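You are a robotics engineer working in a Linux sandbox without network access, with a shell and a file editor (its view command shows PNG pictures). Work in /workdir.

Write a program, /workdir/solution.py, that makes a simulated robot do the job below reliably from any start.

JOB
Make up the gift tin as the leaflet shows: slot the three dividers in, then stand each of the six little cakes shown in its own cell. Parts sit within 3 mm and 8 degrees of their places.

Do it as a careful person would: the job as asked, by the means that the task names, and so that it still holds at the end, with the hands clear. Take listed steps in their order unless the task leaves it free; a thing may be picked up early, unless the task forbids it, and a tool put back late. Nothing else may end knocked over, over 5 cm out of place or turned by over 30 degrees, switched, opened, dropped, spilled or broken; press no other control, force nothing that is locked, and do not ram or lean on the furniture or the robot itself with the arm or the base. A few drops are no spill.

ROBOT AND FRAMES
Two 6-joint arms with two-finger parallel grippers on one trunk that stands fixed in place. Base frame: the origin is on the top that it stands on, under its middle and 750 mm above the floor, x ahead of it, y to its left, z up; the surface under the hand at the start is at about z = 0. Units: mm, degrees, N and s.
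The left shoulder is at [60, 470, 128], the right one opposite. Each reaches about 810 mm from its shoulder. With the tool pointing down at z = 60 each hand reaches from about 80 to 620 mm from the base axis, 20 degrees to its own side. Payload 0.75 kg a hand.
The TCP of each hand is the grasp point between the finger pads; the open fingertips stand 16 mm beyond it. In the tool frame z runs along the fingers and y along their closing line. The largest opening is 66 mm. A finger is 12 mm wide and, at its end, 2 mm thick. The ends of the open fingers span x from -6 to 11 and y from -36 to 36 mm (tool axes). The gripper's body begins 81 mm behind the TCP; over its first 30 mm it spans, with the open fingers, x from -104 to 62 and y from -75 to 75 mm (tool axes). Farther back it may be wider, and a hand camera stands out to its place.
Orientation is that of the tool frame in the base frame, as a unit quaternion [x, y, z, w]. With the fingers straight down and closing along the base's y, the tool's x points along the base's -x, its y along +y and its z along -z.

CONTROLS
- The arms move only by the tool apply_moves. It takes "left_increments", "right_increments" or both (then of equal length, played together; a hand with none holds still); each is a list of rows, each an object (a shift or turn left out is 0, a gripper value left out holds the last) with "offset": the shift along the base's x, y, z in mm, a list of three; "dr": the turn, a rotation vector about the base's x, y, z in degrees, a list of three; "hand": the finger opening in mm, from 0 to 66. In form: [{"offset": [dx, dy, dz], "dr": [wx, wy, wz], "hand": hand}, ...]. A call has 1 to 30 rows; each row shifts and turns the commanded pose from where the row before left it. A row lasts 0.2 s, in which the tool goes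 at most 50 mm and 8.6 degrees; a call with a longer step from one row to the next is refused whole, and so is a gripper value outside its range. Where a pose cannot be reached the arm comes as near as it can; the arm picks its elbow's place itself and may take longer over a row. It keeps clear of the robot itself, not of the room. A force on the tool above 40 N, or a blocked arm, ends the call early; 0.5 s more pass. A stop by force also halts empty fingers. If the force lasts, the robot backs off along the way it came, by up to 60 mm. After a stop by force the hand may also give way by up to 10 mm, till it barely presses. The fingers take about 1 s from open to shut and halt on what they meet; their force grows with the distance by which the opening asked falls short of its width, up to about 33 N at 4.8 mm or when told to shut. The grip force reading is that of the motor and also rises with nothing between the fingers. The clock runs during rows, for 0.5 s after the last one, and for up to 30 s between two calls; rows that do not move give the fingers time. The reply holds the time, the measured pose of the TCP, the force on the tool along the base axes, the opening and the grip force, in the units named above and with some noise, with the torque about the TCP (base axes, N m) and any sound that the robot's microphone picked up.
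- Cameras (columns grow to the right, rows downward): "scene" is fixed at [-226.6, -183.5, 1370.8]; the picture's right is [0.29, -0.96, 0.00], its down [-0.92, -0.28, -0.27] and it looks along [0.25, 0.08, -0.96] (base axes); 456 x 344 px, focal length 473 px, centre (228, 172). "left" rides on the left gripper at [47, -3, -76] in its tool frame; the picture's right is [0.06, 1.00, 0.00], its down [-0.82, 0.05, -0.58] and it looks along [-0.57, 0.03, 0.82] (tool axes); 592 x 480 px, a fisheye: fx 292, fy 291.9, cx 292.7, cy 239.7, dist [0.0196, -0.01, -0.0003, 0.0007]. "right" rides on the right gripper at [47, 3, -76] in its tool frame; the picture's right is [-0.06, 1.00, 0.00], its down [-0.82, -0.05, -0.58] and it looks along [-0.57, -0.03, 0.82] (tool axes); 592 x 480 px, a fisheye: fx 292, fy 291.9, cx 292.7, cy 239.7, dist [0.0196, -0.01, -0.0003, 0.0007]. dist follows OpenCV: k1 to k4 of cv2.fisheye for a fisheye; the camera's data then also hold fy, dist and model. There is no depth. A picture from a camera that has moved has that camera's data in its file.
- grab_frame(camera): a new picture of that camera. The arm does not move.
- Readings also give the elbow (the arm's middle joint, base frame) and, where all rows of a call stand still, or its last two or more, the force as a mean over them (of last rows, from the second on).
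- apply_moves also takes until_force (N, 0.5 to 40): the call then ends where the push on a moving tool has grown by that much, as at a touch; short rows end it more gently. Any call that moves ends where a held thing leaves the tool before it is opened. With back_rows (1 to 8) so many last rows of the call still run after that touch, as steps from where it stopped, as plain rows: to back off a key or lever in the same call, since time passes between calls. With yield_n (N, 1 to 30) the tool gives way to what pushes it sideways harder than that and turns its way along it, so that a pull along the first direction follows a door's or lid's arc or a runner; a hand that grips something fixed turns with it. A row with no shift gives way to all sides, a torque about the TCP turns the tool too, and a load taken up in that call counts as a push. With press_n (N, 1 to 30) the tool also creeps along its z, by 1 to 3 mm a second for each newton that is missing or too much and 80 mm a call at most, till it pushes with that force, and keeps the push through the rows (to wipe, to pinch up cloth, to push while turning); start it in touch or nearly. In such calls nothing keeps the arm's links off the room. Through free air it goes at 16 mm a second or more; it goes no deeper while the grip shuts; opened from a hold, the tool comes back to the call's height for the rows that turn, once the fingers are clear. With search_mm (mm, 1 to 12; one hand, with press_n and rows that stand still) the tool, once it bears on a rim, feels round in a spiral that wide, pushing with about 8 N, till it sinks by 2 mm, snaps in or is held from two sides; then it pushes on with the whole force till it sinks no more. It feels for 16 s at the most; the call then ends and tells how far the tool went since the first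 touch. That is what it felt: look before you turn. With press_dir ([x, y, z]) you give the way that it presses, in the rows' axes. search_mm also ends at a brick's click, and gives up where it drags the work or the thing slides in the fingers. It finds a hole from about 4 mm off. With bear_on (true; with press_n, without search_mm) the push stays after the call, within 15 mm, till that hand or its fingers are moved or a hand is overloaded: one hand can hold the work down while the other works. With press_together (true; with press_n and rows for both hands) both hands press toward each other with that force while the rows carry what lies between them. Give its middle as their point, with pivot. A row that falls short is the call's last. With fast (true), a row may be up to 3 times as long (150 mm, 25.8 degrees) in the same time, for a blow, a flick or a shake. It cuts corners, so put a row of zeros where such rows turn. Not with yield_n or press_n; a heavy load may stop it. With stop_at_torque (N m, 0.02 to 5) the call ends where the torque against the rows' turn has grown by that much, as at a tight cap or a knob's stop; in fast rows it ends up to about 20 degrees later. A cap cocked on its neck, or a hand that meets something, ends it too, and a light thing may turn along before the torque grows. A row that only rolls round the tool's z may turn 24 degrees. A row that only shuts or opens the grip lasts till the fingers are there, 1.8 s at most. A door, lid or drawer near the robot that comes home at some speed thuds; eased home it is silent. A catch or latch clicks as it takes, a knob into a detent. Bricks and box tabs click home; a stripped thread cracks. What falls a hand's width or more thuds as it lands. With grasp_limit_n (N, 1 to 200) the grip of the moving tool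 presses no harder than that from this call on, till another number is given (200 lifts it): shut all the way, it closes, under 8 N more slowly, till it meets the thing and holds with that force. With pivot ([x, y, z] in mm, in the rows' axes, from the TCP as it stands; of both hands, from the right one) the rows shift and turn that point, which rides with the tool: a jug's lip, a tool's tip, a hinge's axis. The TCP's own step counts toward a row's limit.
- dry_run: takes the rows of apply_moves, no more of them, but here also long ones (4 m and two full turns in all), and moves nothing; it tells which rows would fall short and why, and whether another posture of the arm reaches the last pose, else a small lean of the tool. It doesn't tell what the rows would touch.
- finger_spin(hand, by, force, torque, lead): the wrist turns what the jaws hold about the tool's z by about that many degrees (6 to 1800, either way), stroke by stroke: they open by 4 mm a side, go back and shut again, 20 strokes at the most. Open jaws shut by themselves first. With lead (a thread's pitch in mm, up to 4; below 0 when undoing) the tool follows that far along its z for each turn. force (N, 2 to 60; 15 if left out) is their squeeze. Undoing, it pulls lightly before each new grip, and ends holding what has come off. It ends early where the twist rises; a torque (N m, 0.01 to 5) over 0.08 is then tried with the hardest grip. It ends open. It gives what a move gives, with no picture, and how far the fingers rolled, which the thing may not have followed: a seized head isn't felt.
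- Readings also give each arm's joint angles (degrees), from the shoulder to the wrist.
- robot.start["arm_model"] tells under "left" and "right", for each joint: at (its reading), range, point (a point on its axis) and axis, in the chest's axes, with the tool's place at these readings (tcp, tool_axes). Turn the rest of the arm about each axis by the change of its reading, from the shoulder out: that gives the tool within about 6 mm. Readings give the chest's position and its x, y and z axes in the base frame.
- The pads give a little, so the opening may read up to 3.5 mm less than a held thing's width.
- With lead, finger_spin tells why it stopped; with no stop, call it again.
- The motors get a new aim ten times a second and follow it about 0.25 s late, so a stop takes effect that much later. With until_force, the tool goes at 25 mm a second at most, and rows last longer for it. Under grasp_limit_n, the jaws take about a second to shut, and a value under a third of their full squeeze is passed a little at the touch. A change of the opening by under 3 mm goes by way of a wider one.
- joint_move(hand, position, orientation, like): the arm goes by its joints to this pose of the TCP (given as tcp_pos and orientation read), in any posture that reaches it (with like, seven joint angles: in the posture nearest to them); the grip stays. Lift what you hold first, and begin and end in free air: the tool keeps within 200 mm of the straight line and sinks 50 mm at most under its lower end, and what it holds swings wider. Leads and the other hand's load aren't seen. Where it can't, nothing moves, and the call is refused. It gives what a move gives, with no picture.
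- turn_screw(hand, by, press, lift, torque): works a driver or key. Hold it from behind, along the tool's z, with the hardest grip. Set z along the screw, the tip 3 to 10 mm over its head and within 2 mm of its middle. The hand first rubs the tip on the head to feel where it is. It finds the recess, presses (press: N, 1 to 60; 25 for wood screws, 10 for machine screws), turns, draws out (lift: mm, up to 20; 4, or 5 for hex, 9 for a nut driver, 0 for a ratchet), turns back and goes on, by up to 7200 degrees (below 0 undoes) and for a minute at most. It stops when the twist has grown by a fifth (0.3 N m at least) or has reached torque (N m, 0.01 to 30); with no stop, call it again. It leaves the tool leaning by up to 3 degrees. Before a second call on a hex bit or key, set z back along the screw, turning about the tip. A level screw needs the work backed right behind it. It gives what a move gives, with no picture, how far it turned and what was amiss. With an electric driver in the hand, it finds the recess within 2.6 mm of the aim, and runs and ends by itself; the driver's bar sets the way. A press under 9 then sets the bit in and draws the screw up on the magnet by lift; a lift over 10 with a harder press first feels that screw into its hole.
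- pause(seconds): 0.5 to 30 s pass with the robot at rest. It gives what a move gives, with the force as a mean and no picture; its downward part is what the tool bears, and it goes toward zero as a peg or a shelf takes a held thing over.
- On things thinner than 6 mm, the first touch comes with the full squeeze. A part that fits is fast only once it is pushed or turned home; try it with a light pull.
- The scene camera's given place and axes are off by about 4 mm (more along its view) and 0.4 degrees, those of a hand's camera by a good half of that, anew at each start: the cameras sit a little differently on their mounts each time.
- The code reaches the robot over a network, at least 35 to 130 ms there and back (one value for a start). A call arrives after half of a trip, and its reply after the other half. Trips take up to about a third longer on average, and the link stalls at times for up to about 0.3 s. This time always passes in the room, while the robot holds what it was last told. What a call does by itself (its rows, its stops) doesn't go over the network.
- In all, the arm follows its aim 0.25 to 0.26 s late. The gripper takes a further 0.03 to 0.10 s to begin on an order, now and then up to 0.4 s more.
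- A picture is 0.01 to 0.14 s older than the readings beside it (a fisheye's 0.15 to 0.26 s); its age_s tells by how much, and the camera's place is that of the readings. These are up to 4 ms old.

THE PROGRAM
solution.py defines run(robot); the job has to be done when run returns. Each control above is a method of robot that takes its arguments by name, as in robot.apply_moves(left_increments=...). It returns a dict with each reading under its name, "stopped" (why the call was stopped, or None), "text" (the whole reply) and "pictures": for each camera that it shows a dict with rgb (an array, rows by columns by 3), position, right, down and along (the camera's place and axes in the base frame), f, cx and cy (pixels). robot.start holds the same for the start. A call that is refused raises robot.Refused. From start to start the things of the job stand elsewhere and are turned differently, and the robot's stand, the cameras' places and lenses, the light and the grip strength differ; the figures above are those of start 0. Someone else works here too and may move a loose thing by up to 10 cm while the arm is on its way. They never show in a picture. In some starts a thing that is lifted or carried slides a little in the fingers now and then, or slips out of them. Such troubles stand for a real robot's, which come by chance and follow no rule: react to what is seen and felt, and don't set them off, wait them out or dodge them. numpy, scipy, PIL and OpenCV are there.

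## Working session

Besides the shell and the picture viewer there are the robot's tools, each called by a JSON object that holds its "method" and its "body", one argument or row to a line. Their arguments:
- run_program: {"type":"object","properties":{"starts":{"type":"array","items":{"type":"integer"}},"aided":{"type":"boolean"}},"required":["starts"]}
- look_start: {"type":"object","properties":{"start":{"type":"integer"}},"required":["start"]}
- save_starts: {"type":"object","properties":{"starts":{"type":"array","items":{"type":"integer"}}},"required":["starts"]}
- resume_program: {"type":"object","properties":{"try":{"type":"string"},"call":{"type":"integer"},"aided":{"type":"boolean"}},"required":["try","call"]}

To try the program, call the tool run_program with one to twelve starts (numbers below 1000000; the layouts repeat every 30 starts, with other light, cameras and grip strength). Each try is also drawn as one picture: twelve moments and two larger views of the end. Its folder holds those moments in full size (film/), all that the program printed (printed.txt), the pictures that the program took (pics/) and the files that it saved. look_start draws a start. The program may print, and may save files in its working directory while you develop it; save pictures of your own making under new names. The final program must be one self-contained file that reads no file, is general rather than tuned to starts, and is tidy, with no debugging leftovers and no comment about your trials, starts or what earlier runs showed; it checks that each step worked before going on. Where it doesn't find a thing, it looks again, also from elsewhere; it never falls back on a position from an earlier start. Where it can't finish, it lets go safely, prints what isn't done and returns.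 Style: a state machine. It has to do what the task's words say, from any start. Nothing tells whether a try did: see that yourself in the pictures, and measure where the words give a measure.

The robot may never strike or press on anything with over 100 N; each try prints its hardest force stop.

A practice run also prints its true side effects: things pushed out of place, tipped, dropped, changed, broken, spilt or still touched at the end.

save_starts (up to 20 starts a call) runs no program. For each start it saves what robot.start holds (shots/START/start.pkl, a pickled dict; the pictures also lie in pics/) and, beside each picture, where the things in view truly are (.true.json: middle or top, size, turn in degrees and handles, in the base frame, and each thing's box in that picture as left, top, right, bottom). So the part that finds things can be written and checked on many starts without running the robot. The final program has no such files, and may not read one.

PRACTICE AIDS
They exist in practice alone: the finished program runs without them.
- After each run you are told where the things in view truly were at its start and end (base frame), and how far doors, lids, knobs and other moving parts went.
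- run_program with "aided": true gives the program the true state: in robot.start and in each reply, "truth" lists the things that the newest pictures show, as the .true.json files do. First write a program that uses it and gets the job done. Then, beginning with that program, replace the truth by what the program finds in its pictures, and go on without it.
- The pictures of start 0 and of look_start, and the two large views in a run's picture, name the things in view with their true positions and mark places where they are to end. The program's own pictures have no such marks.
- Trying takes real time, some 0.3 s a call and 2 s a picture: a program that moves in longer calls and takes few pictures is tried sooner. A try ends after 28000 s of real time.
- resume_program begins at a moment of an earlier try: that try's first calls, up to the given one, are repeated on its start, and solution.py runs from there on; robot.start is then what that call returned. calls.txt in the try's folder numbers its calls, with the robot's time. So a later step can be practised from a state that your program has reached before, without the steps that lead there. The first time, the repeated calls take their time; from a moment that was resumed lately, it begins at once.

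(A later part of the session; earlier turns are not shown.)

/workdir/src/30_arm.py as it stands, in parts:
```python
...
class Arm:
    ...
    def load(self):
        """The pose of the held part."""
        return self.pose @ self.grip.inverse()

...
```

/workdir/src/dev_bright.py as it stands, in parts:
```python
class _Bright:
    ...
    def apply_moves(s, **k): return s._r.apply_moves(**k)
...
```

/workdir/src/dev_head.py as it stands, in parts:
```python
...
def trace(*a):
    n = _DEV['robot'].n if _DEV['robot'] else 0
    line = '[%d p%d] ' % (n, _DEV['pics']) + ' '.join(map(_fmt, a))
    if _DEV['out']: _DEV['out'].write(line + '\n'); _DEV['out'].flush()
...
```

{"method": "run_program", "body": {
  "starts": [181,182,183,184,185,186,187,188,189,190,191,194],
  "aided": true
}}

```text
start 181: the program ran to its end; ended at 792 s after 344 calls; force stops 0; side effects: none; picture: runs/054_start181/film.png
truly, at the start (base frame, mm): long divider middle [190.0, 170.0, 21.0], turned -180.0 degrees; short divider middle [190.0, 220.0, 21.0], turned -180.0 degrees; short divider middle [190.0, 270.0, 21.0], turned -180.0 degrees; pink fondant cake middle [204.0, -203.0, 24.0], turned -56.0 degrees; chocolate truffle middle [63.0, -169.0, 25.0], turned -105.0 degrees; green macaron middle [262.0, -206.0, 23.0], turned 81.0 degrees; lemon fondant cake middle [262.0, -272.0, 24.0], turned 90.0 degrees; raspberry dome middle [84.0, -67.0, 24.0], turned -94.0 degrees; coconut ball middle [190.0, -272.0, 25.0], turned 99.0 degrees; gift tin leaflet middle [453.0, 59.0, 133.0], turned -92.0 degrees; apricot dome middle [262.0, -140.0, 24.0], turned 72.0 degrees; gift tin middle [190.0, 5.0, 22.0], turned -90.0 degrees; blue pastry board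 middle [190.0, 5.0, 9.0], turned -90.0 degrees; purple macaron middle [118.0, -140.0, 23.0], turned 90.0 degrees
truly, at the end (base frame, mm): long divider middle [190.0, 6.0, 25.0], turned 90.0 degrees; short divider middle [190.0, -23.0, 25.0], turned -180.0 degrees; short divider middle [189.0, 36.0, 25.0], turned -180.0 degrees; pink fondant cake middle [218.0, 66.0, 28.0], turned -89.0 degrees; chocolate truffle middle [219.0, 7.0, 29.0], turned 135.0 degrees; green macaron middle [219.0, -51.0, 27.0], turned -10.0 degrees; lemon fondant cake middle [160.0, 65.0, 28.0], turned 90.0 degrees; raspberry dome middle [161.0, 8.0, 28.0], turned 161.0 degrees; coconut ball middle [160.0, -52.0, 29.0], turned -6.0 degrees; apricot dome middle [262.0, -140.0, 24.0], turned 72.0 degrees; purple macaron middle [118.0, -140.0, 23.0], turned 90.0 degrees; gift tin leaflet middle [453.0, 59.0, 133.0], turned -92.0 degrees
truly, parts that move: light switch rocker turns from -7 (shut) to 7 (open) degrees: 7 at the start, 7 to 7 on the way, 7 at the end
The gift tin is made up.

start 182: the program ran to its end; ended at 848 s after 381 calls; force stops 0; side effects: none; picture: runs/054_start182/film.png
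truly, at the start (base frame, mm): long divider middle [290.0, 170.0, 21.0], turned -180.0 degrees; short divider middle [290.0, 220.0, 21.0], turned -180.0 degrees; short divider middle [290.0, 270.0, 21.0], turned -180.0 degrees; pink fondant cake middle [92.0, -85.0, 16.0], turned 102.0 degrees; chocolate truffle middle [304.0, -183.0, 25.0], turned 12.0 degrees; green macaron middle [193.0, -3.0, 23.0], turned 158.0 degrees; lemon fondant cake middle [362.0, -272.0, 24.0], turned 90.0 degrees; raspberry dome middle [274.0, -124.0, 24.0], turned -92.0 degrees; coconut ball middle [395.0, -26.0, 25.0], turned -5.0 degrees; apricot dome middle [362.0, -140.0, 24.0], turned 72.0 degrees; purple macaron middle [218.0, -140.0, 23.0], turned 90.0 degrees; gift tin middle [290.0, 5.0, 22.0], turned -90.0 degrees; blue pastry board middle [290.0, 5.0, 9.0], turned -90.0 degrees; gift tin leaflet middle [570.0, -23.0, 133.0], turned -92.0 degrees
truly, at the end (base frame, mm): long divider middle [294.0, 1.0, 25.0], turned 90.0 degrees; short divider middle [294.0, -28.0, 25.0], turned -180.0 degrees; short divider middle [293.0, 31.0, 25.0], turned -180.0 degrees; pink fondant cake middle [322.0, 60.0, 28.0], turned 90.0 degrees; chocolate truffle middle [322.0, 2.0, 29.0], turned -102.0 degrees; green macaron middle [324.0, -58.0, 27.0], turned -170.0 degrees; lemon fondant cake middle [264.0, 61.0, 28.0], turned -89.0 degrees; raspberry dome middle [264.0, 1.0, 28.0], turned -76.0 degrees; coconut ball middle [265.0, -57.0, 29.0], turned 56.0 degrees; apricot dome middle [362.0, -140.0, 24.0], turned 72.0 degrees; purple macaron middle [218.0, -140.0, 23.0], turned 90.0 degrees
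The gift tin is made up.

start 183: the program ran to its end; ended at 1432 s after 644 calls; force stops 0; side effects: petit yellow broken; picture: runs/054_start183/film.png
truly, at the start (base frame, mm): long divider middle [190.0, 170.0, 21.0], turned -180.0 degrees; short divider middle [190.0, 220.0, 21.0], turned -180.0 degrees; short divider middle [190.0, 270.0, 21.0], turned -180.0 degrees; pink fondant cake middle [118.0, -272.0, 24.0], turned 108.0 degrees; chocolate truffle middle [89.0, -211.0, 25.0], turned -179.0 degrees; green macaron middle [199.0, -204.0, 23.0], turned -114.0 degrees; lemon fondant cake middle [262.0, -272.0, 24.0], turned 90.0 degrees; raspberry dome middle [-60.0, -75.0, 16.0], turned 60.0 degrees; coconut ball middle [24.0, -83.0, 16.0], turned 94.0 degrees; gift tin leaflet middle [454.0, 96.0, 133.0], turned -95.0 degrees; apricot dome middle [262.0, -140.0, 24.0], turned 72.0 degrees; gift tin middle [190.0, 5.0, 22.0], turned -90.0 degrees; blue pastry board middle [190.0, 5.0, 9.0], turned -90.0 degrees; purple macaron middle [118.0, -140.0, 23.0], turned 90.0 degrees
truly, at the end (base frame, mm): long divider middle [190.0, 2.0, 25.0], turned 90.0 degrees; short divider middle [190.0, -27.0, 25.0], turned -180.0 degrees; short divider middle [190.0, 32.0, 25.0], turned -180.0 degrees; pink fondant cake middle [218.0, 61.0, 28.0], turned 90.0 degrees; chocolate truffle middle [219.0, 3.0, 29.0], turned 142.0 degrees; green macaron middle [220.0, -55.0, 27.0], turned 157.0 degrees; lemon fondant cake middle [159.0, 61.0, 28.0], turned 87.0 degrees; raspberry dome middle [161.0, 1.0, 28.0], turned 150.0 degrees; coconut ball middle [161.0, -57.0, 29.0], turned 102.0 degrees; apricot dome middle [262.0, -140.0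, 24.0], turned 72.0 degrees; gift tin leaflet middle [454.0, 96.0, 133.0], turned -95.0 degrees; purple macaron middle [118.0, -140.0, 23.0], turned 90.0 degrees
truly, parts that move: light switch rocker turns from -7 (shut) to 7 (open) degrees: 7 at the start, 7 to 7 on the way, 7 at the end
carry: right arm: stopped in row 13 (right hand): the held thing left the tool; the commanded pose is now the measured one
pick: the green macaron is no longer where it was
The gift tin is made up.

start 184: the program ran to its end; ended at 975 s after 418 calls; force stops 0; side effects: none; picture: runs/054_start184/film.png
truly, at the start (base frame, mm): long divider middle [190.0, 170.0, 21.0], turned -180.0 degrees; short divider middle [190.0, 220.0, 21.0], turned -180.0 degrees; short divider middle [190.0, 270.0, 21.0], turned -180.0 degrees; pink fondant cake middle [182.0, -200.0, 24.0], turned -161.0 degrees; chocolate truffle middle [110.0, -210.0, 25.0], turned -159.0 degrees; green macaron middle [301.0, -198.0, 23.0], turned 0.0 degrees; lemon fondant cake middle [262.0, -272.0, 24.0], turned 90.0 degrees; raspberry dome middle [28.0, -146.0, 14.0], turned 31.0 degrees; coconut ball middle [190.0, -272.0, 25.0], turned 99.0 degrees; gift tin leaflet middle [469.0, 60.0, 133.0], turned -88.0 degrees; gift tin middle [190.0, 5.0, 22.0], turned -90.0 degrees; blue pastry board middle [190.0, 5.0, 9.0], turned -90.0 degrees; apricot dome middle [262.0, -140.0, 24.0], turned 72.0 degrees; purple macaron middle [118.0, -140.0, 23.0], turned 90.0 degrees
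truly, at the end (base frame, mm): long divider middle [192.0, -1.0, 25.0], turned 90.0 degrees; short divider middle [192.0, -30.0, 25.0], turned -180.0 degrees; short divider middle [192.0, 29.0, 25.0], turned -180.0 degrees; pink fondant cake middle [221.0, 57.0, 28.0], turned 90.0 degrees; chocolate truffle middle [222.0, 1.0, 29.0], turned -11.0 degrees; green macaron middle [221.0, -59.0, 27.0], turned -90.0 degrees; lemon fondant cake middle [162.0, 57.0, 28.0], turned 89.0 degrees; raspberry dome middle [162.0, 0.0, 28.0], turned 123.0 degrees; coconut ball middle [162.0, -60.0, 29.0], turned -6.0 degrees; apricot dome middle [262.0, -140.0, 24.0], turned 72.0 degrees; purple macaron middle [118.0, -140.0, 23.0], turned 90.0 degrees; gift tin leaflet middle [469.0, 60.0, 133.0], turned -88.0 degrees
truly, parts that move: light switch rocker turns from -7 (shut) to 7 (open) degrees: 7 at the start, 7 to 7 on the way, 7 at the end
find: the long divider is nowhere to be seen
The gift tin is made up.

start 185: the program ran to its end; ended at 1024 s after 440 calls; force stops 0; side effects: none; picture: runs/054_start185/film.png
truly, at the start (base frame, mm): long divider middle [190.0, 170.0, 21.0], turned -180.0 degrees; short divider middle [190.0, 220.0, 21.0], turned -180.0 degrees; short divider middle [190.0, 270.0, 21.0], turned -180.0 degrees; pink fondant cake middle [293.0, -46.0, 24.0], turned 119.0 degrees; chocolate truffle middle [295.0, 29.0, 25.0], turned 20.0 degrees; green macaron middle [262.0, -206.0, 23.0], turned 81.0 degrees; lemon fondant cake middle [204.0, -200.0, 24.0], turned -158.0 degrees; raspberry dome middle [69.0, -104.0, 24.0], turned 87.0 degrees; coconut ball middle [190.0, -272.0, 25.0], turned 99.0 degrees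; apricot dome middle [262.0, -140.0, 24.0], turned 72.0 degrees; gift tin leaflet middle [457.0, 64.0, 133.0], turned -87.0 degrees; gift tin middle [190.0, 5.0, 22.0], turned -90.0 degrees; blue pastry board middle [190.0, 5.0, 9.0], turned -90.0 degrees; purple macaron middle [118.0, -140.0, 23.0], turned 90.0 degrees
truly, at the end (base frame, mm): long divider middle [189.0, 8.0, 25.0], turned 90.0 degrees; short divider middle [190.0, -21.0, 25.0], turned 180.0 degrees; short divider middle [189.0, 38.0, 25.0], turned 180.0 degrees; pink fondant cake middle [219.0, 67.0, 28.0], turned 91.0 degrees; chocolate truffle middle [219.0, 9.0, 29.0], turned 18.0 degrees; green macaron middle [219.0, -50.0, 27.0], turned -10.0 degrees; lemon fondant cake middle [160.0, 67.0, 28.0], turned -89.0 degrees; raspberry dome middle [160.0, 7.0, 28.0], turned -170.0 degrees; coconut ball middle [161.0, -49.0, 29.0], turned -12.0 degrees; apricot dome middle [262.0, -140.0, 24.0], turned 72.0 degrees; purple macaron middle [118.0, -140.0, 23.0], turned 90.0 degrees; gift tin leaflet middle [457.0, 64.0, 133.0], turned -87.0 degrees
truly, parts that move: light switch rocker turns from -7 (shut) to 7 (open) degrees: 7 at the start, 7 to 7 on the way, 7 at the end
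carry: right arm: stopped in row 10 (right hand): the held thing left the tool; the commanded pose is now the measured one
carry: left arm: stopped in row 5 (left hand): the held thing left the tool; the commanded pose is now the measured one
The gift tin is made up.

start 186: the program ran to its end; ended at 912 s after 420 calls; force stops 0; side effects: none; picture: runs/054_start186/film.png
truly, at the start (base frame, mm): long divider middle [290.0, 170.0, 21.0], turned -180.0 degrees; short divider middle [290.0, 220.0, 21.0], turned -180.0 degrees; short divider middle [290.0, 270.0, 21.0], turned -180.0 degrees; pink fondant cake middle [283.0, -197.0, 24.0], turned 112.0 degrees; chocolate truffle middle [196.0, -20.0, 25.0], turned 95.0 degrees; green macaron middle [399.0, -76.0, 23.0], turned 172.0 degrees; lemon fondant cake middle [389.0, -11.0, 24.0], turned 143.0 degrees; raspberry dome middle [107.0, -136.0, 16.0], turned -75.0 degrees; coconut ball middle [181.0, -79.0, 25.0], turned -82.0 degrees; gift tin middle [290.0, 5.0, 22.0], turned -90.0 degrees; purple macaron middle [218.0, -140.0, 23.0], turned 90.0 degrees; apricot dome middle [362.0, -140.0, 24.0], turned 72.0 degrees; blue pastry board middle [290.0, 5.0, 9.0], turned -90.0 degrees; gift tin leaflet middle [545.0, 70.0, 133.0], turned -88.0 degrees
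truly, at the end (base frame, mm): long divider middle [293.0, 1.0, 25.0], turned 90.0 degrees; short divider middle [292.0, -28.0, 25.0], turned 180.0 degrees; short divider middle [293.0, 31.0, 25.0], turned 180.0 degrees; pink fondant cake middle [322.0, 60.0, 28.0], turned 91.0 degrees; chocolate truffle middle [321.0, 0.0, 29.0], turned 124.0 degrees; green macaron middle [322.0, -58.0, 27.0], turned 171.0 degrees; lemon fondant cake middle [264.0, 62.0, 28.0], turned 90.0 degrees; raspberry dome middle [262.0, 2.0, 28.0], turned 149.0 degrees; coconut ball middle [263.0, -58.0, 29.0], turned 158.0 degrees; apricot dome middle [362.0, -140.0, 24.0], turned 72.0 degrees; purple macaron middle [218.0, -140.0, 23.0], turned 90.0 degrees
The gift tin is made up.

start 187: the program ran to its end; ended at 926 s after 426 calls; force stops 0; side effects: none; picture: runs/054_start187/film.png
truly, at the start (base frame, mm): long divider middle [340.0, 120.0, 21.0], turned -180.0 degrees; short divider middle [340.0, 170.0, 21.0], turned -180.0 degrees; short divider middle [340.0, 220.0, 21.0], turned -180.0 degrees; pink fondant cake middle [268.0, -322.0, 24.0], turned 108.0 degrees; chocolate truffle middle [340.0, -190.0, 25.0], turned 81.0 degrees; green macaron middle [195.0, -125.0, 19.0], turned -140.0 degrees; lemon fondant cake middle [87.0, -114.0, 16.0], turned 8.0 degrees; raspberry dome middle [307.0, -250.0, 24.0], turned 56.0 degrees; coconut ball middle [340.0, -322.0, 25.0], turned 99.0 degrees; gift tin middle [340.0, -45.0, 22.0], turned -90.0 degrees; blue pastry board middle [340.0, -45.0, 9.0], turned -90.0 degrees; purple macaron middle [268.0, -190.0, 23.0], turned 90.0 degrees; apricot dome middle [412.0, -190.0, 24.0], turned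 72.0 degrees; gift tin leaflet middle [600.0, -71.0, 133.0], turned -91.0 degrees
truly, at the end (base frame, mm): long divider middle [340.0, -47.0, 25.0], turned 90.0 degrees; short divider middle [340.0, -77.0, 25.0], turned 0.0 degrees; short divider middle [340.0, -17.0, 25.0], turned 0.0 degrees; pink fondant cake middle [369.0, 12.0, 28.0], turned 90.0 degrees; chocolate truffle middle [369.0, -46.0, 29.0], turned -12.0 degrees; green macaron middle [370.0, -106.0, 27.0], turned 15.0 degrees; lemon fondant cake middle [310.0, 11.0, 28.0], turned -90.0 degrees; raspberry dome middle [311.0, -49.0, 28.0], turned 100.0 degrees; coconut ball middle [311.0, -107.0, 29.0], turned 114.0 degrees; purple macaron middle [268.0, -190.0, 23.0], turned 90.0 degrees; apricot dome middle [412.0, -190.0, 24.0], turned 72.0 degrees; gift tin middle [340.0, -47.0, 22.0], turned -90.0 degrees; blue pastry board middle [340.0, -45.0, 9.0], turned -90.0 degrees
The gift tin is made up.

start 188: the program ran to its end; ended at 1536 s after 670 calls; force stops 0; side effects: none; picture: runs/054_start188/film.png
truly, at the start (base frame, mm): long divider middle [240.0, 70.0, 21.0], turned -180.0 degrees; short divider middle [240.0, 120.0, 21.0], turned -180.0 degrees; short divider middle [240.0, 170.0, 21.0], turned -180.0 degrees; pink fondant cake middle [221.0, -280.0, 24.0], turned 102.0 degrees; chocolate truffle middle [79.0, -195.0, 16.0], turned 91.0 degrees; green macaron middle [347.0, -303.0, 23.0], turned 175.0 degrees; lemon fondant cake middle [312.0, -372.0, 24.0], turned 90.0 degrees; raspberry dome middle [96.0, -307.0, 20.0], turned 47.0 degrees; coconut ball middle [240.0, -372.0, 25.0], turned 99.0 degrees; apricot dome middle [312.0, -240.0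, 24.0], turned 72.0 degrees; purple macaron middle [168.0, -240.0, 23.0], turned 90.0 degrees
truly, at the end (base frame, mm): long divider middle [227.0, -93.0, 25.0], turned 89.0 degrees; short divider middle [227.0, -122.0, 25.0], turned -1.0 degrees; short divider middle [227.0, -64.0, 25.0], turned -1.0 degrees; pink fondant cake middle [257.0, -33.0, 28.0], turned 89.0 degrees; chocolate truffle middle [257.0, -93.0, 29.0], turned -40.0 degrees; green macaron middle [255.0, -152.0, 27.0], turned 85.0 degrees; lemon fondant cake middle [199.0, -34.0, 28.0], turned 92.0 degrees; raspberry dome middle [198.0, -92.0, 28.0], turned 169.0 degrees; coconut ball middle [197.0, -151.0, 29.0], turned -26.0 degrees; apricot dome middle [312.0, -240.0, 24.0], turned 72.0 degrees; purple macaron middle [168.0, -240.0, 23.0], turned 90.0 degrees; gift tin middle [227.0, -93.0, 22.0], turned -91.0 degrees; blue pastry board middle [240.0, -95.0, 9.0], turned -90.0 degrees; gift tin leaflet middle [500.0, -87.0, 133.0], turned -93.0 degrees
truly, parts that move: light switch rocker turns from -7 (shut) to 7 (open) degrees: 7 at the start, 7 to 7 on the way, 7 at the end
carry: right arm: stopped in row 11 (right hand): the held thing left the tool; the commanded pose is now the measured one
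carry: right arm: stopped in row 10 (right hand): the held thing left the tool; the commanded pose is now the measured one
carry: right arm: stopped in row 9 (right hand): the held thing left the tool; the commanded pose is now the measured one
carry: right arm: stopped in row 9 (right hand): the held thing left the tool; the commanded pose is now the measured one
carry: right arm: stopped in row 8 (right hand): the held thing left the tool; the commanded pose is now the measured one
The gift tin is made up.

start 189: the program ran to its end; ended at 1022 s after 458 calls; force stops 0; side effects: none; picture: runs/054_start189/film.png
truly, at the start (base frame, mm): long divider middle [190.0, 170.0, 21.0], turned -180.0 degrees; short divider middle [190.0, 220.0, 21.0], turned -180.0 degrees; short divider middle [190.0, 270.0, 21.0], turned -180.0 degrees; pink fondant cake middle [-45.0, -163.0, 16.0], turned 149.0 degrees; chocolate truffle middle [44.0, -99.0, 20.0], turned -60.0 degrees; green macaron middle [276.0, -196.0, 23.0], turned 107.0 degrees; lemon fondant cake middle [262.0, -272.0, 24.0], turned 90.0 degrees; raspberry dome middle [207.0, -200.0, 24.0], turned 82.0 degrees; coconut ball middle [173.0, -125.0, 25.0], turned -138.0 degrees; gift tin leaflet middle [456.0, -19.0, 133.0], turned -91.0 degrees; apricot dome middle [262.0, -140.0, 24.0], turned 72.0 degrees; gift tin middle [190.0, 5.0, 22.0], turned -90.0 degrees; blue pastry board middle [190.0, 5.0, 9.0], turned -90.0 degrees; purple macaron middle [118.0, -140.0, 23.0], turned 90.0 degrees
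truly, at the end (base frame, mm): long divider middle [193.0, 2.0, 25.0], turned 91.0 degrees; short divider middle [193.0, -28.0, 25.0], turned -179.0 degrees; short divider middle [192.0, 31.0, 25.0], turned -179.0 degrees; pink fondant cake middle [221.0, 61.0, 28.0], turned 91.0 degrees; chocolate truffle middle [223.0, 3.0, 29.0], turned -80.0 degrees; green macaron middle [222.0, -56.0, 27.0], turned 3.0 degrees; lemon fondant cake middle [162.0, 61.0, 27.0], turned 91.0 degrees; raspberry dome middle [163.0, 1.0, 28.0], turned 68.0 degrees; coconut ball middle [164.0, -56.0, 29.0], turned -33.0 degrees; apricot dome middle [262.0, -140.0, 24.0], turned 72.0 degrees; purple macaron middle [118.0, -140.0, 23.0], turned 90.0 degrees
truly, parts that move: light switch rocker turns from -7 (shut) to 7 (open) degrees: 7 at the start, 7 to 7 on the way, 7 at the end
The gift tin is made up.

start 190: the program ran to its end; ended at 897 s after 383 calls; force stops 0; side effects: none; picture: runs/054_start190/film.png
truly, at the start (base frame, mm): long divider middle [190.0, 170.0, 21.0], turned -180.0 degrees; short divider middle [190.0, 220.0, 21.0], turned -180.0 degrees; short divider middle [190.0, 270.0, 21.0], turned -180.0 degrees; pink fondant cake middle [118.0, -272.0, 24.0], turned 108.0 degrees; chocolate truffle middle [111.0, 133.0, 25.0], turned 85.0 degrees; green macaron middle [14.0, -91.0, 15.0], turned 0.0 degrees; lemon fondant cake middle [262.0, -272.0, 24.0], turned 90.0 degrees; raspberry dome middle [118.0, -206.0, 24.0], turned 99.0 degrees; coconut ball middle [195.0, -196.0, 25.0], turned -58.0 degrees; gift tin leaflet middle [441.0, 43.0, 133.0], turned -89.0 degrees; apricot dome middle [262.0, -140.0, 24.0], turned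 72.0 degrees; gift tin middle [190.0, 5.0, 22.0], turned -90.0 degrees; blue pastry board middle [190.0, 5.0, 9.0], turned -90.0 degrees; purple macaron middle [118.0, -140.0, 23.0], turned 90.0 degrees
truly, at the end (base frame, mm): long divider middle [191.0, 0.0, 25.0], turned 90.0 degrees; short divider middle [191.0, -29.0, 25.0], turned 0.0 degrees; short divider middle [191.0, 30.0, 25.0], turned -180.0 degrees; pink fondant cake middle [219.0, 59.0, 28.0], turned 91.0 degrees; chocolate truffle middle [220.0, 2.0, 29.0], turned 99.0 degrees; green macaron middle [220.0, -57.0, 27.0], turned 76.0 degrees; lemon fondant cake middle [161.0, 60.0, 28.0], turned 90.0 degrees; raspberry dome middle [161.0, 1.0, 28.0], turned -51.0 degrees; coconut ball middle [160.0, -57.0, 29.0], turned -170.0 degrees; apricot dome middle [262.0, -140.0, 24.0], turned 72.0 degrees; purple macaron middle [118.0, -140.0, 23.0], turned 90.0 degrees; gift tin leaflet middle [441.0, 43.0, 133.0], turned -89.0 degrees
truly, parts that move: light switch rocker turns from -7 (shut) to 7 (open) degrees: 7 at the start, 7 to 7 on the way, 7 at the end
carry: left arm: stopped in row 9 (left hand): the held thing left the tool; the commanded pose is now the measured one
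pick: right arm: stopped in row 2 (right hand): the held thing left the tool; the commanded pose is now the measured one
The gift tin is made up.

start 191: the program ran to its end; ended at 918 s after 409 calls; force stops 0; side effects: none; picture: runs/054_start191/film.png
truly, at the start (base frame, mm): long divider middle [290.0, 70.0, 21.0], turned -180.0 degrees; short divider middle [290.0, 120.0, 21.0], turned -180.0 degrees; short divider middle [290.0, 170.0, 21.0], turned -180.0 degrees; pink fondant cake middle [109.0, -110.0, 16.0], turned -157.0 degrees; chocolate truffle middle [361.0, -302.0, 25.0], turned 150.0 degrees; green macaron middle [126.0, -288.0, 17.0], turned 65.0 degrees; lemon fondant cake middle [395.0, -126.0, 24.0], turned 138.0 degrees; raspberry dome middle [218.0, -306.0, 24.0], turned 99.0 degrees; coconut ball middle [288.0, -305.0, 25.0], turned -143.0 degrees; apricot dome middle [362.0, -240.0, 24.0], turned 72.0 degrees; gift tin middle [290.0, -95.0, 22.0], turned -90.0 degrees; blue pastry board middle [290.0, -95.0, 9.0], turned -90.0 degrees; purple macaron middle [218.0, -240.0, 23.0], turned 90.0 degrees; gift tin leaflet middle [545.0, -94.0, 133.0], turned -87.0 degrees
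truly, at the end (base frame, mm): long divider middle [291.0, -97.0, 25.0], turned 90.0 degrees; short divider middle [290.0, -68.0, 25.0], turned 0.0 degrees; short divider middle [291.0, -127.0, 25.0], turned 0.0 degrees; pink fondant cake middle [319.0, -38.0, 28.0], turned 91.0 degrees; chocolate truffle middle [320.0, -96.0, 29.0], turned 61.0 degrees; green macaron middle [319.0, -157.0, 27.0], turned -101.0 degrees; lemon fondant cake middle [260.0, -39.0, 28.0], turned 90.0 degrees; raspberry dome middle [261.0, -98.0, 28.0], turned 11.0 degrees; coconut ball middle [261.0, -157.0, 29.0], turned 145.0 degrees; purple macaron middle [218.0, -240.0, 23.0], turned 90.0 degrees; apricot dome middle [362.0, -240.0, 24.0], turned 72.0 degrees; gift tin middle [291.0, -97.0, 22.0], turned -90.0 degrees; blue pastry board middle [290.0, -95.0, 9.0], turned -90.0 degrees; gift tin leaflet middle [545.0, -94.0, 133.0], turned -87.0 degrees
truly, parts that move: light switch rocker turns from -7 (shut) to 7 (open) degrees: 7 at the start, 7 to 7 on the way, 7 at the end
The gift tin is made up.

start 194: the program ran to its end; ended at 1012 s after 454 calls; force stops 0; side effects: none; picture: runs/054_start194/film.png
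truly, at the start (base frame, mm): long divider middle [190.0, 170.0, 21.0], turned -180.0 degrees; short divider middle [190.0, 220.0, 21.0], turned -180.0 degrees; short divider middle [190.0, 270.0, 21.0], turned -180.0 degrees; pink fondant cake middle [25.0, -68.0, 16.0], turned -131.0 degrees; chocolate truffle middle [65.0, -195.0, 25.0], turned 177.0 degrees; green macaron middle [286.0, -32.0, 23.0], turned -105.0 degrees; lemon fondant cake middle [262.0, -272.0, 24.0], turned 90.0 degrees; raspberry dome middle [199.0, -188.0, 24.0], turned 128.0 degrees; coconut ball middle [190.0, -272.0, 25.0], turned 99.0 degrees; gift tin middle [190.0, 5.0, 22.0], turned -90.0 degrees; gift tin leaflet middle [467.0, 67.0, 133.0], turned -91.0 degrees; blue pastry board middle [190.0, 5.0, 9.0], turned -90.0 degrees; apricot dome middle [262.0, -140.0, 24.0], turned 72.0 degrees; purple macaron middle [118.0, -140.0, 23.0], turned 90.0 degrees
truly, at the end (base frame, mm): long divider middle [191.0, 4.0, 25.0], turned 90.0 degrees; short divider middle [190.0, -25.0, 25.0], turned -180.0 degrees; short divider middle [191.0, 34.0, 25.0], turned -180.0 degrees; pink fondant cake middle [220.0, 63.0, 28.0], turned -90.0 degrees; chocolate truffle middle [221.0, 5.0, 29.0], turned 34.0 degrees; green macaron middle [220.0, -54.0, 27.0], turned -166.0 degrees; lemon fondant cake middle [161.0, 62.0, 28.0], turned 90.0 degrees; raspberry dome middle [161.0, 5.0, 28.0], turned 7.0 degrees; coconut ball middle [161.0, -55.0, 29.0], turned 78.0 degrees; apricot dome middle [262.0, -140.0, 24.0], turned 72.0 degrees; purple macaron middle [118.0, -140.0, 23.0], turned 90.0 degrees; gift tin leaflet middle [467.0, 67.0, 133.0], turned -91.0 degrees
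truly, parts that move: light switch rocker turns from -7 (shut) to 7 (open) degrees: 7 at the start, 7 to 7 on the way, 7 at the end
carry: left arm: stopped in row 2 (left hand): the held thing left the tool; the commanded pose is now the measured one
pick: the coconut ball is no longer where it was
The gift tin is made up.
```

```bash
cd /workdir; python dev/report.py 054
```

```text
054_start181 picks 9 [344 p92] real 1040.22 cpu 139.11 MB 171 tin +0 +2 +0° err 1.5 0.5 1.1 1.1 1.1 0.5
054_start182 picks 10 [381 p96] real 1075.21 cpu 146.22 MB 171 tin +3 -4 +0° err 0.5 1.1 1.5 1.1 0.5 1.8
054_start183 picks 21 [644 p156] real 1796.03 cpu 266.35 MB 187 tin +0 -3 +0° err 1.5 1.1 2.1 1.5 1.1 0.5
     [230 p66] TROUBLE right arm: stopped in row 13 (right hand): the held thing left the tool; the commanded pose is now the measured one
     [290 p78] TROUBLE the green macaron is no longer where it was
054_start184 picks 10 [418 p118] real 1367.38 cpu 193.53 MB 175 tin +1 -6 +0° err 1.1 2.5 1.1 1.1 1.1 0.5
     [53 p22] TROUBLE the long divider is nowhere to be seen
054_start185 picks 13 [440 p114] real 1440.84 cpu 209.63 MB 172 tin -1 +3 +0° err 0.5 1.1 1.1 0.5 1.1 2.5
     [309 p86] TROUBLE right arm: stopped in row 10 (right hand): the held thing left the tool; the commanded pose is now the measured one
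     [327 p89] TROUBLE left arm: stopped in row 5 (left hand): the held thing left the tool; the commanded pose is now the measured one
054_start186 picks 11 [420 p111] real 1263.54 cpu 162.59 MB 171 tin +3 -4 +0° err 0.5 1.8 0.5 2.1 1.8 0.5
054_start187 picks 11 [426 p109] real 1249.73 cpu 163.09 MB 171 tin +0 -2 +0° err 0.5 1.1 0.5 1.1 2.1 1.1
054_start188 picks 23 [670 p165] real 1993.99 cpu 334.80 MB 206 tin -13 +2 -1° err 1.6 0.7 0.7 0.7 0.7 0.7
     [419 p111] TROUBLE right arm: stopped in row 11 (right hand): the held thing left the tool; the commanded pose is now the measured one
     [540 p139] TROUBLE right arm: stopped in row 10 (right hand): the held thing left the tool; the commanded pose is now the measured one
     [557 p142] TROUBLE right arm: stopped in row 9 (right hand): the held thing left the tool; the commanded pose is now the measured one
     [595 p149] TROUBLE right arm: stopped in row 9 (right hand): the held thing left the tool; the commanded pose is now the measured one
     [633 p156] TROUBLE right arm: stopped in row 8 (right hand): the held thing left the tool; the commanded pose is now the measured one
054_start189 picks 13 [458 p121] real 1379.74 cpu 179.88 MB 172 tin +2 -3 +1° err 0.7 1.6 0.7 0.7 0.7 1.6
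054_start190 picks 11 [383 p106] real 1217.54 cpu 176.81 MB 172 tin +1 -4 +0° err 1.8 1.1 1.1 0.5 0.5 1.8
     [199 p62] TROUBLE left arm: stopped in row 9 (left hand): the held thing left the tool; the commanded pose is now the measured one
     [312 p89] TROUBLE right arm: stopped in row 2 (right hand): the held thing left the tool; the commanded pose is now the measured one
054_start191 picks 11 [409 p114] real 1256.25 cpu 186.67 MB 172 tin +1 -2 +0° err 1.5 1.1 1.8 1.8 1.1 1.1
054_start194 picks 13 [454 p116] real 1372.87 cpu 188.28 MB 171 tin +1 +0 +0° err 1.1 0.5 0.5 2.1 0.5 1.1
     [114 p36] TROUBLE left arm: stopped in row 2 (left hand): the held thing left the tool; the commanded pose is now the measured one
     [416 p107] TROUBLE the coconut ball is no longer where it was
```

```bash
cd /workdir && grep -n "PLAN\|GRIP \|TROUBLE\|MISFIT\|SEATED\|TEXT\|TRUE lemon" runs/054_start183/trace.txt | grep -v STATE | awk '/MISFIT lemon/{f=1} /MISFIT rasp/{f=0} f' | cut -c1-170; echo; grep "MISFIT" runs/054_start183/trace.txt | grep -v lemon | cut -c1-100
```

```text
843:[328 p88] MISFIT lemon fondant 351.26 <101.6 -336.2 -3.9 y-0.1 t0.0>
846:[328 p88] PLAN right <269.0 -257.3 32.1 y-90.2 t180.0> 48 <168.2 79.2 36.0 y-90.1 t180.0> <168.2 76.1 28.0 y-0.1 t0.0>
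852:[335 p89] GRIP 25.10 8.30 [-0.1 0.1 -0.4 0.1 0.1 0.2]
855:[338 p90]    TRUE lemon fondant cake [160 64 67] 86 1
860:[343 p91]    TRUE lemon fondant cake [164 64 33] 87 1
866:[348 p92]    TRUE lemon fondant cake [162 63 28] 88 1
871:[348 p92] SEATED [-0.4 0.1 -0.0 -0.1 0.1 -0.5] 0.42
877:[354 p93]    TRUE lemon fondant cake [162 64 28] 87 0
884:[354 p93] MISFIT lemon fondant 2.06 <1.9 0.9 -0.1 y-2.9 t0.0>
887:[354 p93] PLAN left <173.0 76.3 35.9 y177.0 t180.0> 35 <171.1 75.6 36.0 y179.9 t180.0> <168.0 75.6 28.0 y-0.1 t0.0>
893:[362 p94] GRIP 25.40 0.10 [-0.8 0.6 0.0 0.0 0.0 0.3]
896:[365 p95]    TRUE lemon fondant cake [160 63 68] 90 0
901:[370 p96]    TRUE lemon fondant cake [160 64 34] 90 0
907:[373 p97]    TRUE lemon fondant cake [159 66 28] 90 0
912:[373 p97] SEATED [-0.7 -0.7 -0.1 0.1 0.1 -0.1] 0.98
913:[376 p98]    TRUE lemon fondant cake [159 67 28] 90 0
918:[376 p98] SEATED [-0.6 0.7 -0.0 0.1 0.1 -0.5] 0.94
934:[381 p99] MISFIT lemon fondant 3.57 <-1.6 3.2 -0.2 y0.5 t0.0>
937:[381 p99] PLAN left <166.4 75.6 35.8 y90.4 t180.0> 35 <168.0 72.4 36.0 y89.9 t180.0> <168.0 75.5 28.0 y-0.1 t0.0>
943:[388 p100] GRIP 26.40 3.70 [0.7 1.0 -0.8 0.1 0.0 0.2]
946:[391 p101]    TRUE lemon fondant cake [161 65 68] 91 0
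951:[394 p102]    TRUE lemon fondant cake [163 64 34] 90 0
957:[399 p103]    TRUE lemon fondant cake [163 66 28] 91 0
962:[399 p103] SEATED [0.2 1.9 -0.0 0.2 -0.0 -0.1] 1.89
964:[403 p104]    TRUE lemon fondant cake [162 65 28] 91 0
969:[403 p104] SEATED [0.0 1.1 -0.0 -0.2 -0.0 -0.2] 1.10
983:[408 p105] MISFIT lemon fondant 2.31 <1.8 1.5 -0.1 y0.5 t0.0>
986:[408 p105] PLAN left <172.6 77.5 35.9 y-179.5 t180.0> 35 <170.8 76.0 36.0 y179.9 t180.0> <167.7 76.0 28.0 y-0.1 t0.0>
992:[415 p106] GRIP 27.80 2.70 [-0.9 0.0 0.2 0.1 0.0 -0.1]
995:[418 p107]    TRUE lemon fondant cake [160 64 67] 90 1
1000:[422 p108]    TRUE lemon fondant cake [160 64 36] 90 1
1006:[425 p109]    TRUE lemon fondant cake [158 64 29] 90 1
1011:[425 p109] SEATED [-0.7 1.4 -0.1 0.0 -0.0 0.8] 1.63
1012:[428 p110]    TRUE lemon fondant cake [159 64 28] 89 1
1017:[428 p110] SEATED [-0.4 1.2 -0.1 0.1 -0.1 0.9] 1.32
1018:[433 p111]    TRUE lemon fondant cake [159 62 28] 88 0
1023:[433 p111] SEATED [-0.8 -0.4 -0.1 -0.3 -0.3 0.2] 0.89
1033:[438 p112]    TRUE lemon fondant cake [159 61 28] 88 0
1044:[438 p112] MISFIT lemon fondant 2.05 <-1.7 -1.1 -0.2 y-2.4 t0.0>
1047:[438 p112] PLAN right <166.0 76.8 35.8 y-92.3 t180.0> 35 <167.6 77.9 36.0 y-90.0 t180.0> <167.6 74.8 28.0 y0.0 t0.0>
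1053:[446 p113] GRIP 23.90 0.00 [0.1 0.7 -1.2 -0.0 -0.2 -0.0]
1056:[449 p114]    TRUE lemon fondant cake [160 62 68] 90 0
1061:[455 p115]    TRUE lemon fondant cake [163 62 34] 91 0
1067:[458 p116]    TRUE lemon fondant cake [163 62 28] 90 0
1072:[458 p116] SEATED [0.4 -0.1 -0.0 0.1 0.0 -0.1] 0.44
1083:[464 p117] MISFIT lemon fondant 2.76 <2.7 -0.1 -0.3 y-0.2 t0.0>
1086:[464 p117] PLAN left <173.8 74.2 35.7 y179.9 t180.0> 35 <171.0 74.3 36.0 y-180.0 t180.0> <167.9 74.3 28.0 y0.0 t0.0>
1092:[471 p118] GRIP 27.80 2.60 [-0.6 1.3 0.1 0.0 0.1 -0.0]
1099:[478 p120]    TRUE lemon fondant cake [159 62 36] 90 0
1105:[481 p121]    TRUE lemon fondant cake [157 61 29] 89 0
1110:[481 p121] SEATED [-1.7 0.4 -0.1 0.1 -0.2 1.1] 1.78
1111:[485 p122]    TRUE lemon fondant cake [160 59 28] 88 0
1116:[485 p122] SEATED [0.0 -1.2 -0.1 -0.1 -0.1 1.4] 1.23
1117:[489 p123]    TRUE lemon fondant cake [159 61 28] 87 0
1122:[489 p123] SEATED [-0.3 0.3 -0.1 -0.1 -0.0 0.5] 0.43
1143:[494 p124] MISFIT lemon fondant 1.26 <-1.0 0.4 -0.2 y-3.3 t0.0>

[30 p13] MISFIT long divider 117.42 <165.6 0.1 -5.4 y90.1 t1.0>
[77 p27] MISFIT long divider 1.15 <0.5 -1.0 -0.4 y-0.0 t0.1>
[82 p29] MISFIT short divider 245.48 <-0.4 245.3 -5.5 y0.1 t0.6>
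[115 p38] MISFIT short divider 1.35 <-0.4 0.5 1.5 y0.1 t1.0>
[119 p40] MISFIT short divider 236.84 <0.1 236.7 -5.1 y-179.9 t1.2>
[151 p49] MISFIT short divider 1.71 <-1.0 0.0 -1.9 y-179.9 t0.0>
[158 p51] MISFIT pink fondant 351.10 <-101.9 -336.0 -3.7 y17.4 t0.0>
[191 p57] MISFIT pink fondant 1.99 <-1.5 1.3 0.2 y2.3 t0.0>
[217 p63] MISFIT pink fondant 1.33 <-1.3 -0.2 0.1 y-1.0 t0.0>
[222 p65] MISFIT chocolate truffle 252.78 <-131.1 -216.1 -4.7 y0.2 t0.0>
[239 p68] MISFIT chocolate truffle 9.73 <-7.8 5.8 0.1 y0.1 t0.0>
[255 p70] MISFIT chocolate truffle 2.10 <1.6 -1.4 -0.2 y0.1 t0.0>
[280 p75] MISFIT chocolate truffle 0.43 <-0.2 0.3 -0.1 y0.1 t0.0>
[285 p77] MISFIT green macaron 150.97 <-20.7 -149.5 -4.1 y0.1 t0.0>
[299 p80] MISFIT green macaron 149.30 <40.4 -143.7 -3.9 y0.0 t0.0>
[324 p86] MISFIT green macaron 0.95 <-0.3 0.9 0.0 y0.1 t0.0>
[500 p126] MISFIT raspberry dome 235.51 <-222.7 -75.8 -12.0 y-0.2 t0.0>
[535 p134] MISFIT raspberry dome 2.24 <-2.2 -0.4 0.1 y-0.3 t0.0>
[564 p139] MISFIT raspberry dome 0.31 <-0.3 -0.1 0.0 y-0.2 t0.0>
[569 p141] MISFIT coconut ball 139.55 <-136.7 -25.4 -11.7 y0.7 t103.9>
[590 p145] MISFIT coconut ball 188.67 <-73.0 -173.9 -3.4 y-91.6 t108.5>
[614 p149] MISFIT coconut ball 190.47 <-65.4 -178.8 -4.3 y-0.4 t0.0>
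[638 p154] MISFIT coconut ball 0.28 <-0.3 -0.0 -0.0 y-0.3 t0.0>
[643 p156] MISFIT pink fondant 1.11 <-1.1 0.0 0.1 y-0.6 t0.0>
```

```bash
cd /workdir && python - <<'E'
import pickle,glob,re
calls,_=pickle.load(open('runs/054_start183/calls.pkl','rb'))
last=None
for j,(n,a,r) in enumerate(calls):
    if 330<j<496 and isinstance(r,dict):
        for t in r.get('truth') or []:
            if 'lemon' in t['name']:
                k={x:y for x,y in t.items() if x not in('centre','yaw','tilt','name','foot_top_z')}
                if k!=last: print(j,k); last=k
        s=[s for s in('left','right') if s+'_increments' in a]
        if s and r[s[0]+'_gripper_width']<33: print(f"{j}{s[0][0]}:{r[s[0]+'_gripper_width']}/{r[s[0]+'_grip_force']}",end=' ')
print()
# first grips of fondants in recent runs
for run in sorted(glob.glob('runs/049*')+glob.glob('runs/051*')+glob.glob('runs/054*')):
    out=[];name=None
    for l in open(run+'/trace.txt'):
        m=re.search(r'STATE PICK (\w+) (\w+)',l)
        if m: name=m.groups()
        m=re.search(r'PLAN (\w)',l)
        if m: side=m[1]
        m=re.search(r'\] GRIP ([\d.]+) ([\d.]+)',l)
        if m and name[1]=='fondant': out.append(f'{name[0][0]}{side}{m[1]}/{m[2]}')
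    print(run[5:],*out)
E
```

```text
331 {'size': [34.0, 34.0, 31.0]}
335r:25.1/8.3 336r:24.8/6.8 337r:24.7/6.8 339r:24.7/6.3 340r:24.7/6.5 341r:24.7/6.7 342r:24.7/6.4 344r:24.7/6.4 345r:24.7/6.6 346r:24.7/6.5 347r:24.7/5.9 362l:25.4/0.1 363l:26.2/4.6 364l:26.2/4.5 366l:26.2/4.4 367l:26.2/5.0 368l:26.2/5.2 369l:26.2/4.8 371l:26.2/5.0 372l:26.2/4.8 374l:26.2/4.8 375l:26.2/5.1 388l:26.4/3.7 389l:26.4/3.8 390l:26.4/3.4 392l:26.4/3.9 393l:26.4/3.8 395l:26.4/3.5 396l:26.4/3.8 397l:26.4/3.8 398l:26.4/3.6 400l:26.4/3.3 401l:26.4/3.6 402l:26.4/3.8 415l:27.8/2.7 416l:28.0/2.1 417l:28.0/2.9 419l:27.8/2.2 420l:27.8/2.7 421l:27.8/2.6 423l:28.0/3.0 424l:27.8/2.3 426l:27.8/3.0 427l:28.0/3.6 429l:27.8/2.8 430l:27.8/2.7 431l:27.8/2.1 432l:28.0/2.4 446r:23.9/0.0 447r:24.7/4.7 448r:24.7/5.1 450r:24.7/5.3 451r:24.7/5.4 452r:24.7/5.3 453r:24.7/5.0 454r:24.7/5.0 456r:24.7/4.5 457r:24.8/5.4 471l:27.8/2.6 472l:27.8/2.3 473l:27.8/2.9 475l:27.8/2.8 476l:27.8/2.3 477l:27.8/2.8 479l:27.8/2.7 480l:27.8/2.7 482l:27.8/2.8 483l:27.8/2.6 484l:27.8/2.2 486l:27.8/2.6 487l:27.8/3.0 488l:27.8/3.4 
049_start112 pr27.90/9.60 lr27.70/10.00 lr23.20/1.40
049_start121 pr29.10/2.80 lr28.80/3.90
049_start13 pr28.50/3.50 pl29.20/6.20 pr28.90/2.60 lr28.90/2.60
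049_start131 pr29.00/3.20 lr28.50/6.80
049_start132 pr29.30/2.50 lr27.50/4.00
049_start139 pr29.20/5.50 ll29.20/3.10
049_start142 pr28.30/3.70 lr29.90/9.10 lr29.20/3.00
049_start145 pr29.20/7.50 lr29.20/2.50
049_start148 pr28.00/3.50 pr29.20/2.80 lr28.80/3.20
049_start153 pr29.00/2.80 lr29.20/3.30
049_start301 pr29.20/1.30 lr28.60/8.00
049_start38 pr29.30/2.80 lr28.60/3.60
051_start164 pr27.50/9.30 pr29.60/8.90 pr29.20/8.20 pl28.20/2.70 lr29.20/7.70 ll26.20/1.60
051_start174 pr28.80/2.10 pl28.60/3.30 lr28.90/1.80 lr28.90/2.60
051_start176 pr29.20/3.10 lr29.00/3.10
051_start180 pr29.10/2.50 lr28.40/3.40
051_start311 pr29.20/2.90 lr29.20/7.90
051_start312 pr29.60/6.20 lr28.70/3.50
051_start314 pr30.20/2.60 pr30.00/1.90 pr29.50/2.60 lr30.00/2.70
051_start315 pl29.30/3.00 pl29.30/2.50 lr29.30/2.60
054_start181 pr29.30/2.40 lr29.70/6.10
054_start182 pl28.60/3.50 lr28.30/3.20 ll26.50/8.60
054_start183 pr29.20/2.70 pl28.60/3.10 lr25.10/8.30 ll25.40/0.10 ll26.40/3.70 ll27.80/2.70 lr23.90/0.00 ll27.80/2.60
054_start184 pr26.40/12.90 lr28.40/3.30
054_start185 pr28.90/3.30 lr29.20/2.50
054_start186 pr29.20/2.90 pl29.20/2.40 ll26.00/10.10 ll28.30/2.80
054_start187 pr29.20/2.80 lr26.90/13.70
054_start188 pr29.00/2.70 lr28.20/3.40
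054_start189 pr28.60/4.00 lr29.10/2.50 ll28.60/10.60 ll27.90/3.30
054_start190 pr29.10/2.90 lr29.00/2.70
054_start191 pr28.80/7.60 lr28.20/3.90
054_start194 pr26.10/4.80 pr29.20/2.60 pr28.90/8.10 lr28.10/3.20
```

```bash
cd /workdir && cat > dev/shut_exp.py <<'E'
STILL = {"offset": [0, 0, 0]}
def run(robot):
    def go(rows, **k):
        r = robot.apply_moves(right_increments=rows, **k)
        return f"{r['right_gripper_width']}/{r['right_grip_force']}" + ("!" if r["stopped"] else "")
    for name, steps in METHODS:
        print(name)
        for k in range(N):
            go([{"hand": 48.0 - k * 0.7}, STILL])
            print("  ", *[go([{"hand": float(h)}, STILL], grasp_limit_n=f) for h, f in steps], go([STILL] * 2), end=";")
        print()
E
cp dev/shut_exp.py solution.py; cat >> solution.py <<'E'
N = 8
METHODS = [("29 lim4", [(29, 4)]), ("28 lim4", [(28, 4)]), ("28.5 then 0", [(28.5, 4), (0, 4)]), ("0 lim2", [(0, 2)]), ("0 lim4", [(0, 4)])]
E
```

```text
(no output)
```

{"method": "resume_program", "body": {
  "try": "054_start183",
  "call": 334
}}

```text
start 183: the program ran to its end; ended at 988 s after 128 calls; force stops 0; side effects: petit yellow broken; petit yellow is still touched; picture: runs/055_start183/film.png
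truly, at the start (base frame, mm): long divider middle [190.0, 170.0, 21.0], turned -180.0 degrees; short divider middle [190.0, 220.0, 21.0], turned -180.0 degrees; short divider middle [190.0, 270.0, 21.0], turned -180.0 degrees; pink fondant cake middle [118.0, -272.0, 24.0], turned 108.0 degrees; chocolate truffle middle [89.0, -211.0, 25.0], turned -179.0 degrees; green macaron middle [199.0, -204.0, 23.0], turned -114.0 degrees; lemon fondant cake middle [262.0, -272.0, 24.0], turned 90.0 degrees; raspberry dome middle [-60.0, -75.0, 16.0], turned 60.0 degrees; coconut ball middle [24.0, -83.0, 16.0], turned 94.0 degrees; gift tin leaflet middle [454.0, 96.0, 133.0], turned -95.0 degrees; apricot dome middle [262.0, -140.0, 24.0], turned 72.0 degrees; gift tin middle [190.0, 5.0, 22.0], turned -90.0 degrees; blue pastry board middle [190.0, 5.0, 9.0], turned -90.0 degrees; purple macaron middle [118.0, -140.0, 23.0], turned 90.0 degrees
truly, at the end (base frame, mm): long divider middle [190.0, 5.0, 25.0], turned 90.0 degrees; short divider middle [190.0, -25.0, 25.0], turned 180.0 degrees; short divider middle [189.0, 35.0, 25.0], turned 180.0 degrees; pink fondant cake middle [218.0, 63.0, 28.0], turned 89.0 degrees; chocolate truffle middle [219.0, 5.0, 29.0], turned 142.0 degrees; green macaron middle [219.0, -54.0, 27.0], turned 156.0 degrees; lemon fondant cake middle [262.0, -275.0, 24.0], turned 88.0 degrees; raspberry dome middle [-60.0, -75.0, 16.0], turned 60.0 degrees; coconut ball middle [24.0, -83.0, 16.0], turned 94.0 degrees; apricot dome middle [262.0, -140.0, 24.0], turned 72.0 degrees; purple macaron middle [118.0, -140.0, 23.0], turned 90.0 degrees; gift tin middle [190.0, 5.0, 22.0], turned -90.0 degrees; blue pastry board middle [190.0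, 5.0, 9.0], turned -90.0 degrees; gift tin leaflet middle [454.0, 96.0, 133.0], turned -95.0 degrees
29 lim4
   29.3/2.8! 29.3/2.9;   28.9/0.1! 29.2/0.8;   28.4/1.0! 28.4/1.8;   27.5/1.8 28.8/1.3;   29.0/0.5! 29.0/0.7;   29.3/0.0 29.4/0.2;   28.3/1.1 28.3/0.5;   27.4/2.2 28.9/1.0;
28 lim4
   27.7/0.0 27.7/0.6;   26.4/1.0 28.4/0.2;   27.6/0.5 27.6/0.7;   29.3/0.0 28.1/0.3;   26.2/1.6 28.2/0.0;   26.2/1.4 27.8/0.0;   28.3/0.0 28.4/0.7;   27.6/0.8 27.6/0.3;
28.5 then 0
   28.7/0.0 26.2/1.2 26.2/1.3;   28.3/0.4 25.9/1.6 25.9/0.9;   28.0/0.4 24.4/2.9 24.4/2.5;   28.6/0.1 24.7/2.6 24.7/3.2;   28.8/0.1 24.8/2.1 24.8/2.8;   28.9/0.0 24.8/2.5 24.8/2.7;   28.0/0.2 24.2/3.1 24.2/3.6;   27.5/0.8 22.6/4.3 23.0/5.7;
0 lim2
   26.4/1.4 26.4/0.8;   26.2/1.4 26.2/1.7;   24.5/3.7 24.4/3.2;   24.6/3.3 24.5/2.5;   26.2/1.1 26.2/1.1;   25.9/1.7 25.9/1.7;   25.0/2.2 25.0/2.8;   23.5/6.7 23.4/4.4;
0 lim4
   22.3/11.3 23.0/5.4;   22.6/6.8 22.6/6.2;   24.1/4.5 23.9/3.0;   24.5/3.6 24.2/3.4;   22.4/12.4 23.2/5.1;   22.4/10.3 22.6/5.4;   22.9/9.3 23.3/4.5;   23.9/3.3 24.0/3.1;
```

```bash
cd /workdir && cat > dev/shut_exp.py <<'E'
STILL = {"offset": [0, 0, 0]}
def run(robot):
    t = [0]
    def go(rows, **k):
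        r = robot.apply_moves(right_increments=rows, **k)
        dt, t[0] = r["time_s"] - t[0], r["time_s"]
        return f"{r['right_gripper_width']}/{r['right_grip_force']}({dt:.1f}s)" + ("!" if r["stopped"] else "")
    for name, steps in METHODS:
        print(name)
        for k in range(N):
            go([{"hand": 48.0 - k * 0.7}, STILL])
            print(" ", *[go(h if isinstance(h, list) else [{"hand": float(h)}, STILL], grasp_limit_n=f) for h, f in steps], end=";")
        print()
E
cp dev/shut_exp.py solution.py; cat >> solution.py <<'E'
N = 8
ramp = [{"offset": [0, 0, 0.01], "hand": 34 - 0.5 * k} for k in range(11)] + [STILL]
METHODS = [("ramp to 29", [(34, 4), (ramp, 4)]), ("0 lim1", [(0, 1)]), ("33, 0 lim1", [(33, 1), (0, 1)]), ("0 lim2", [(0, 2)])]
E
```

```text
(no output)
```

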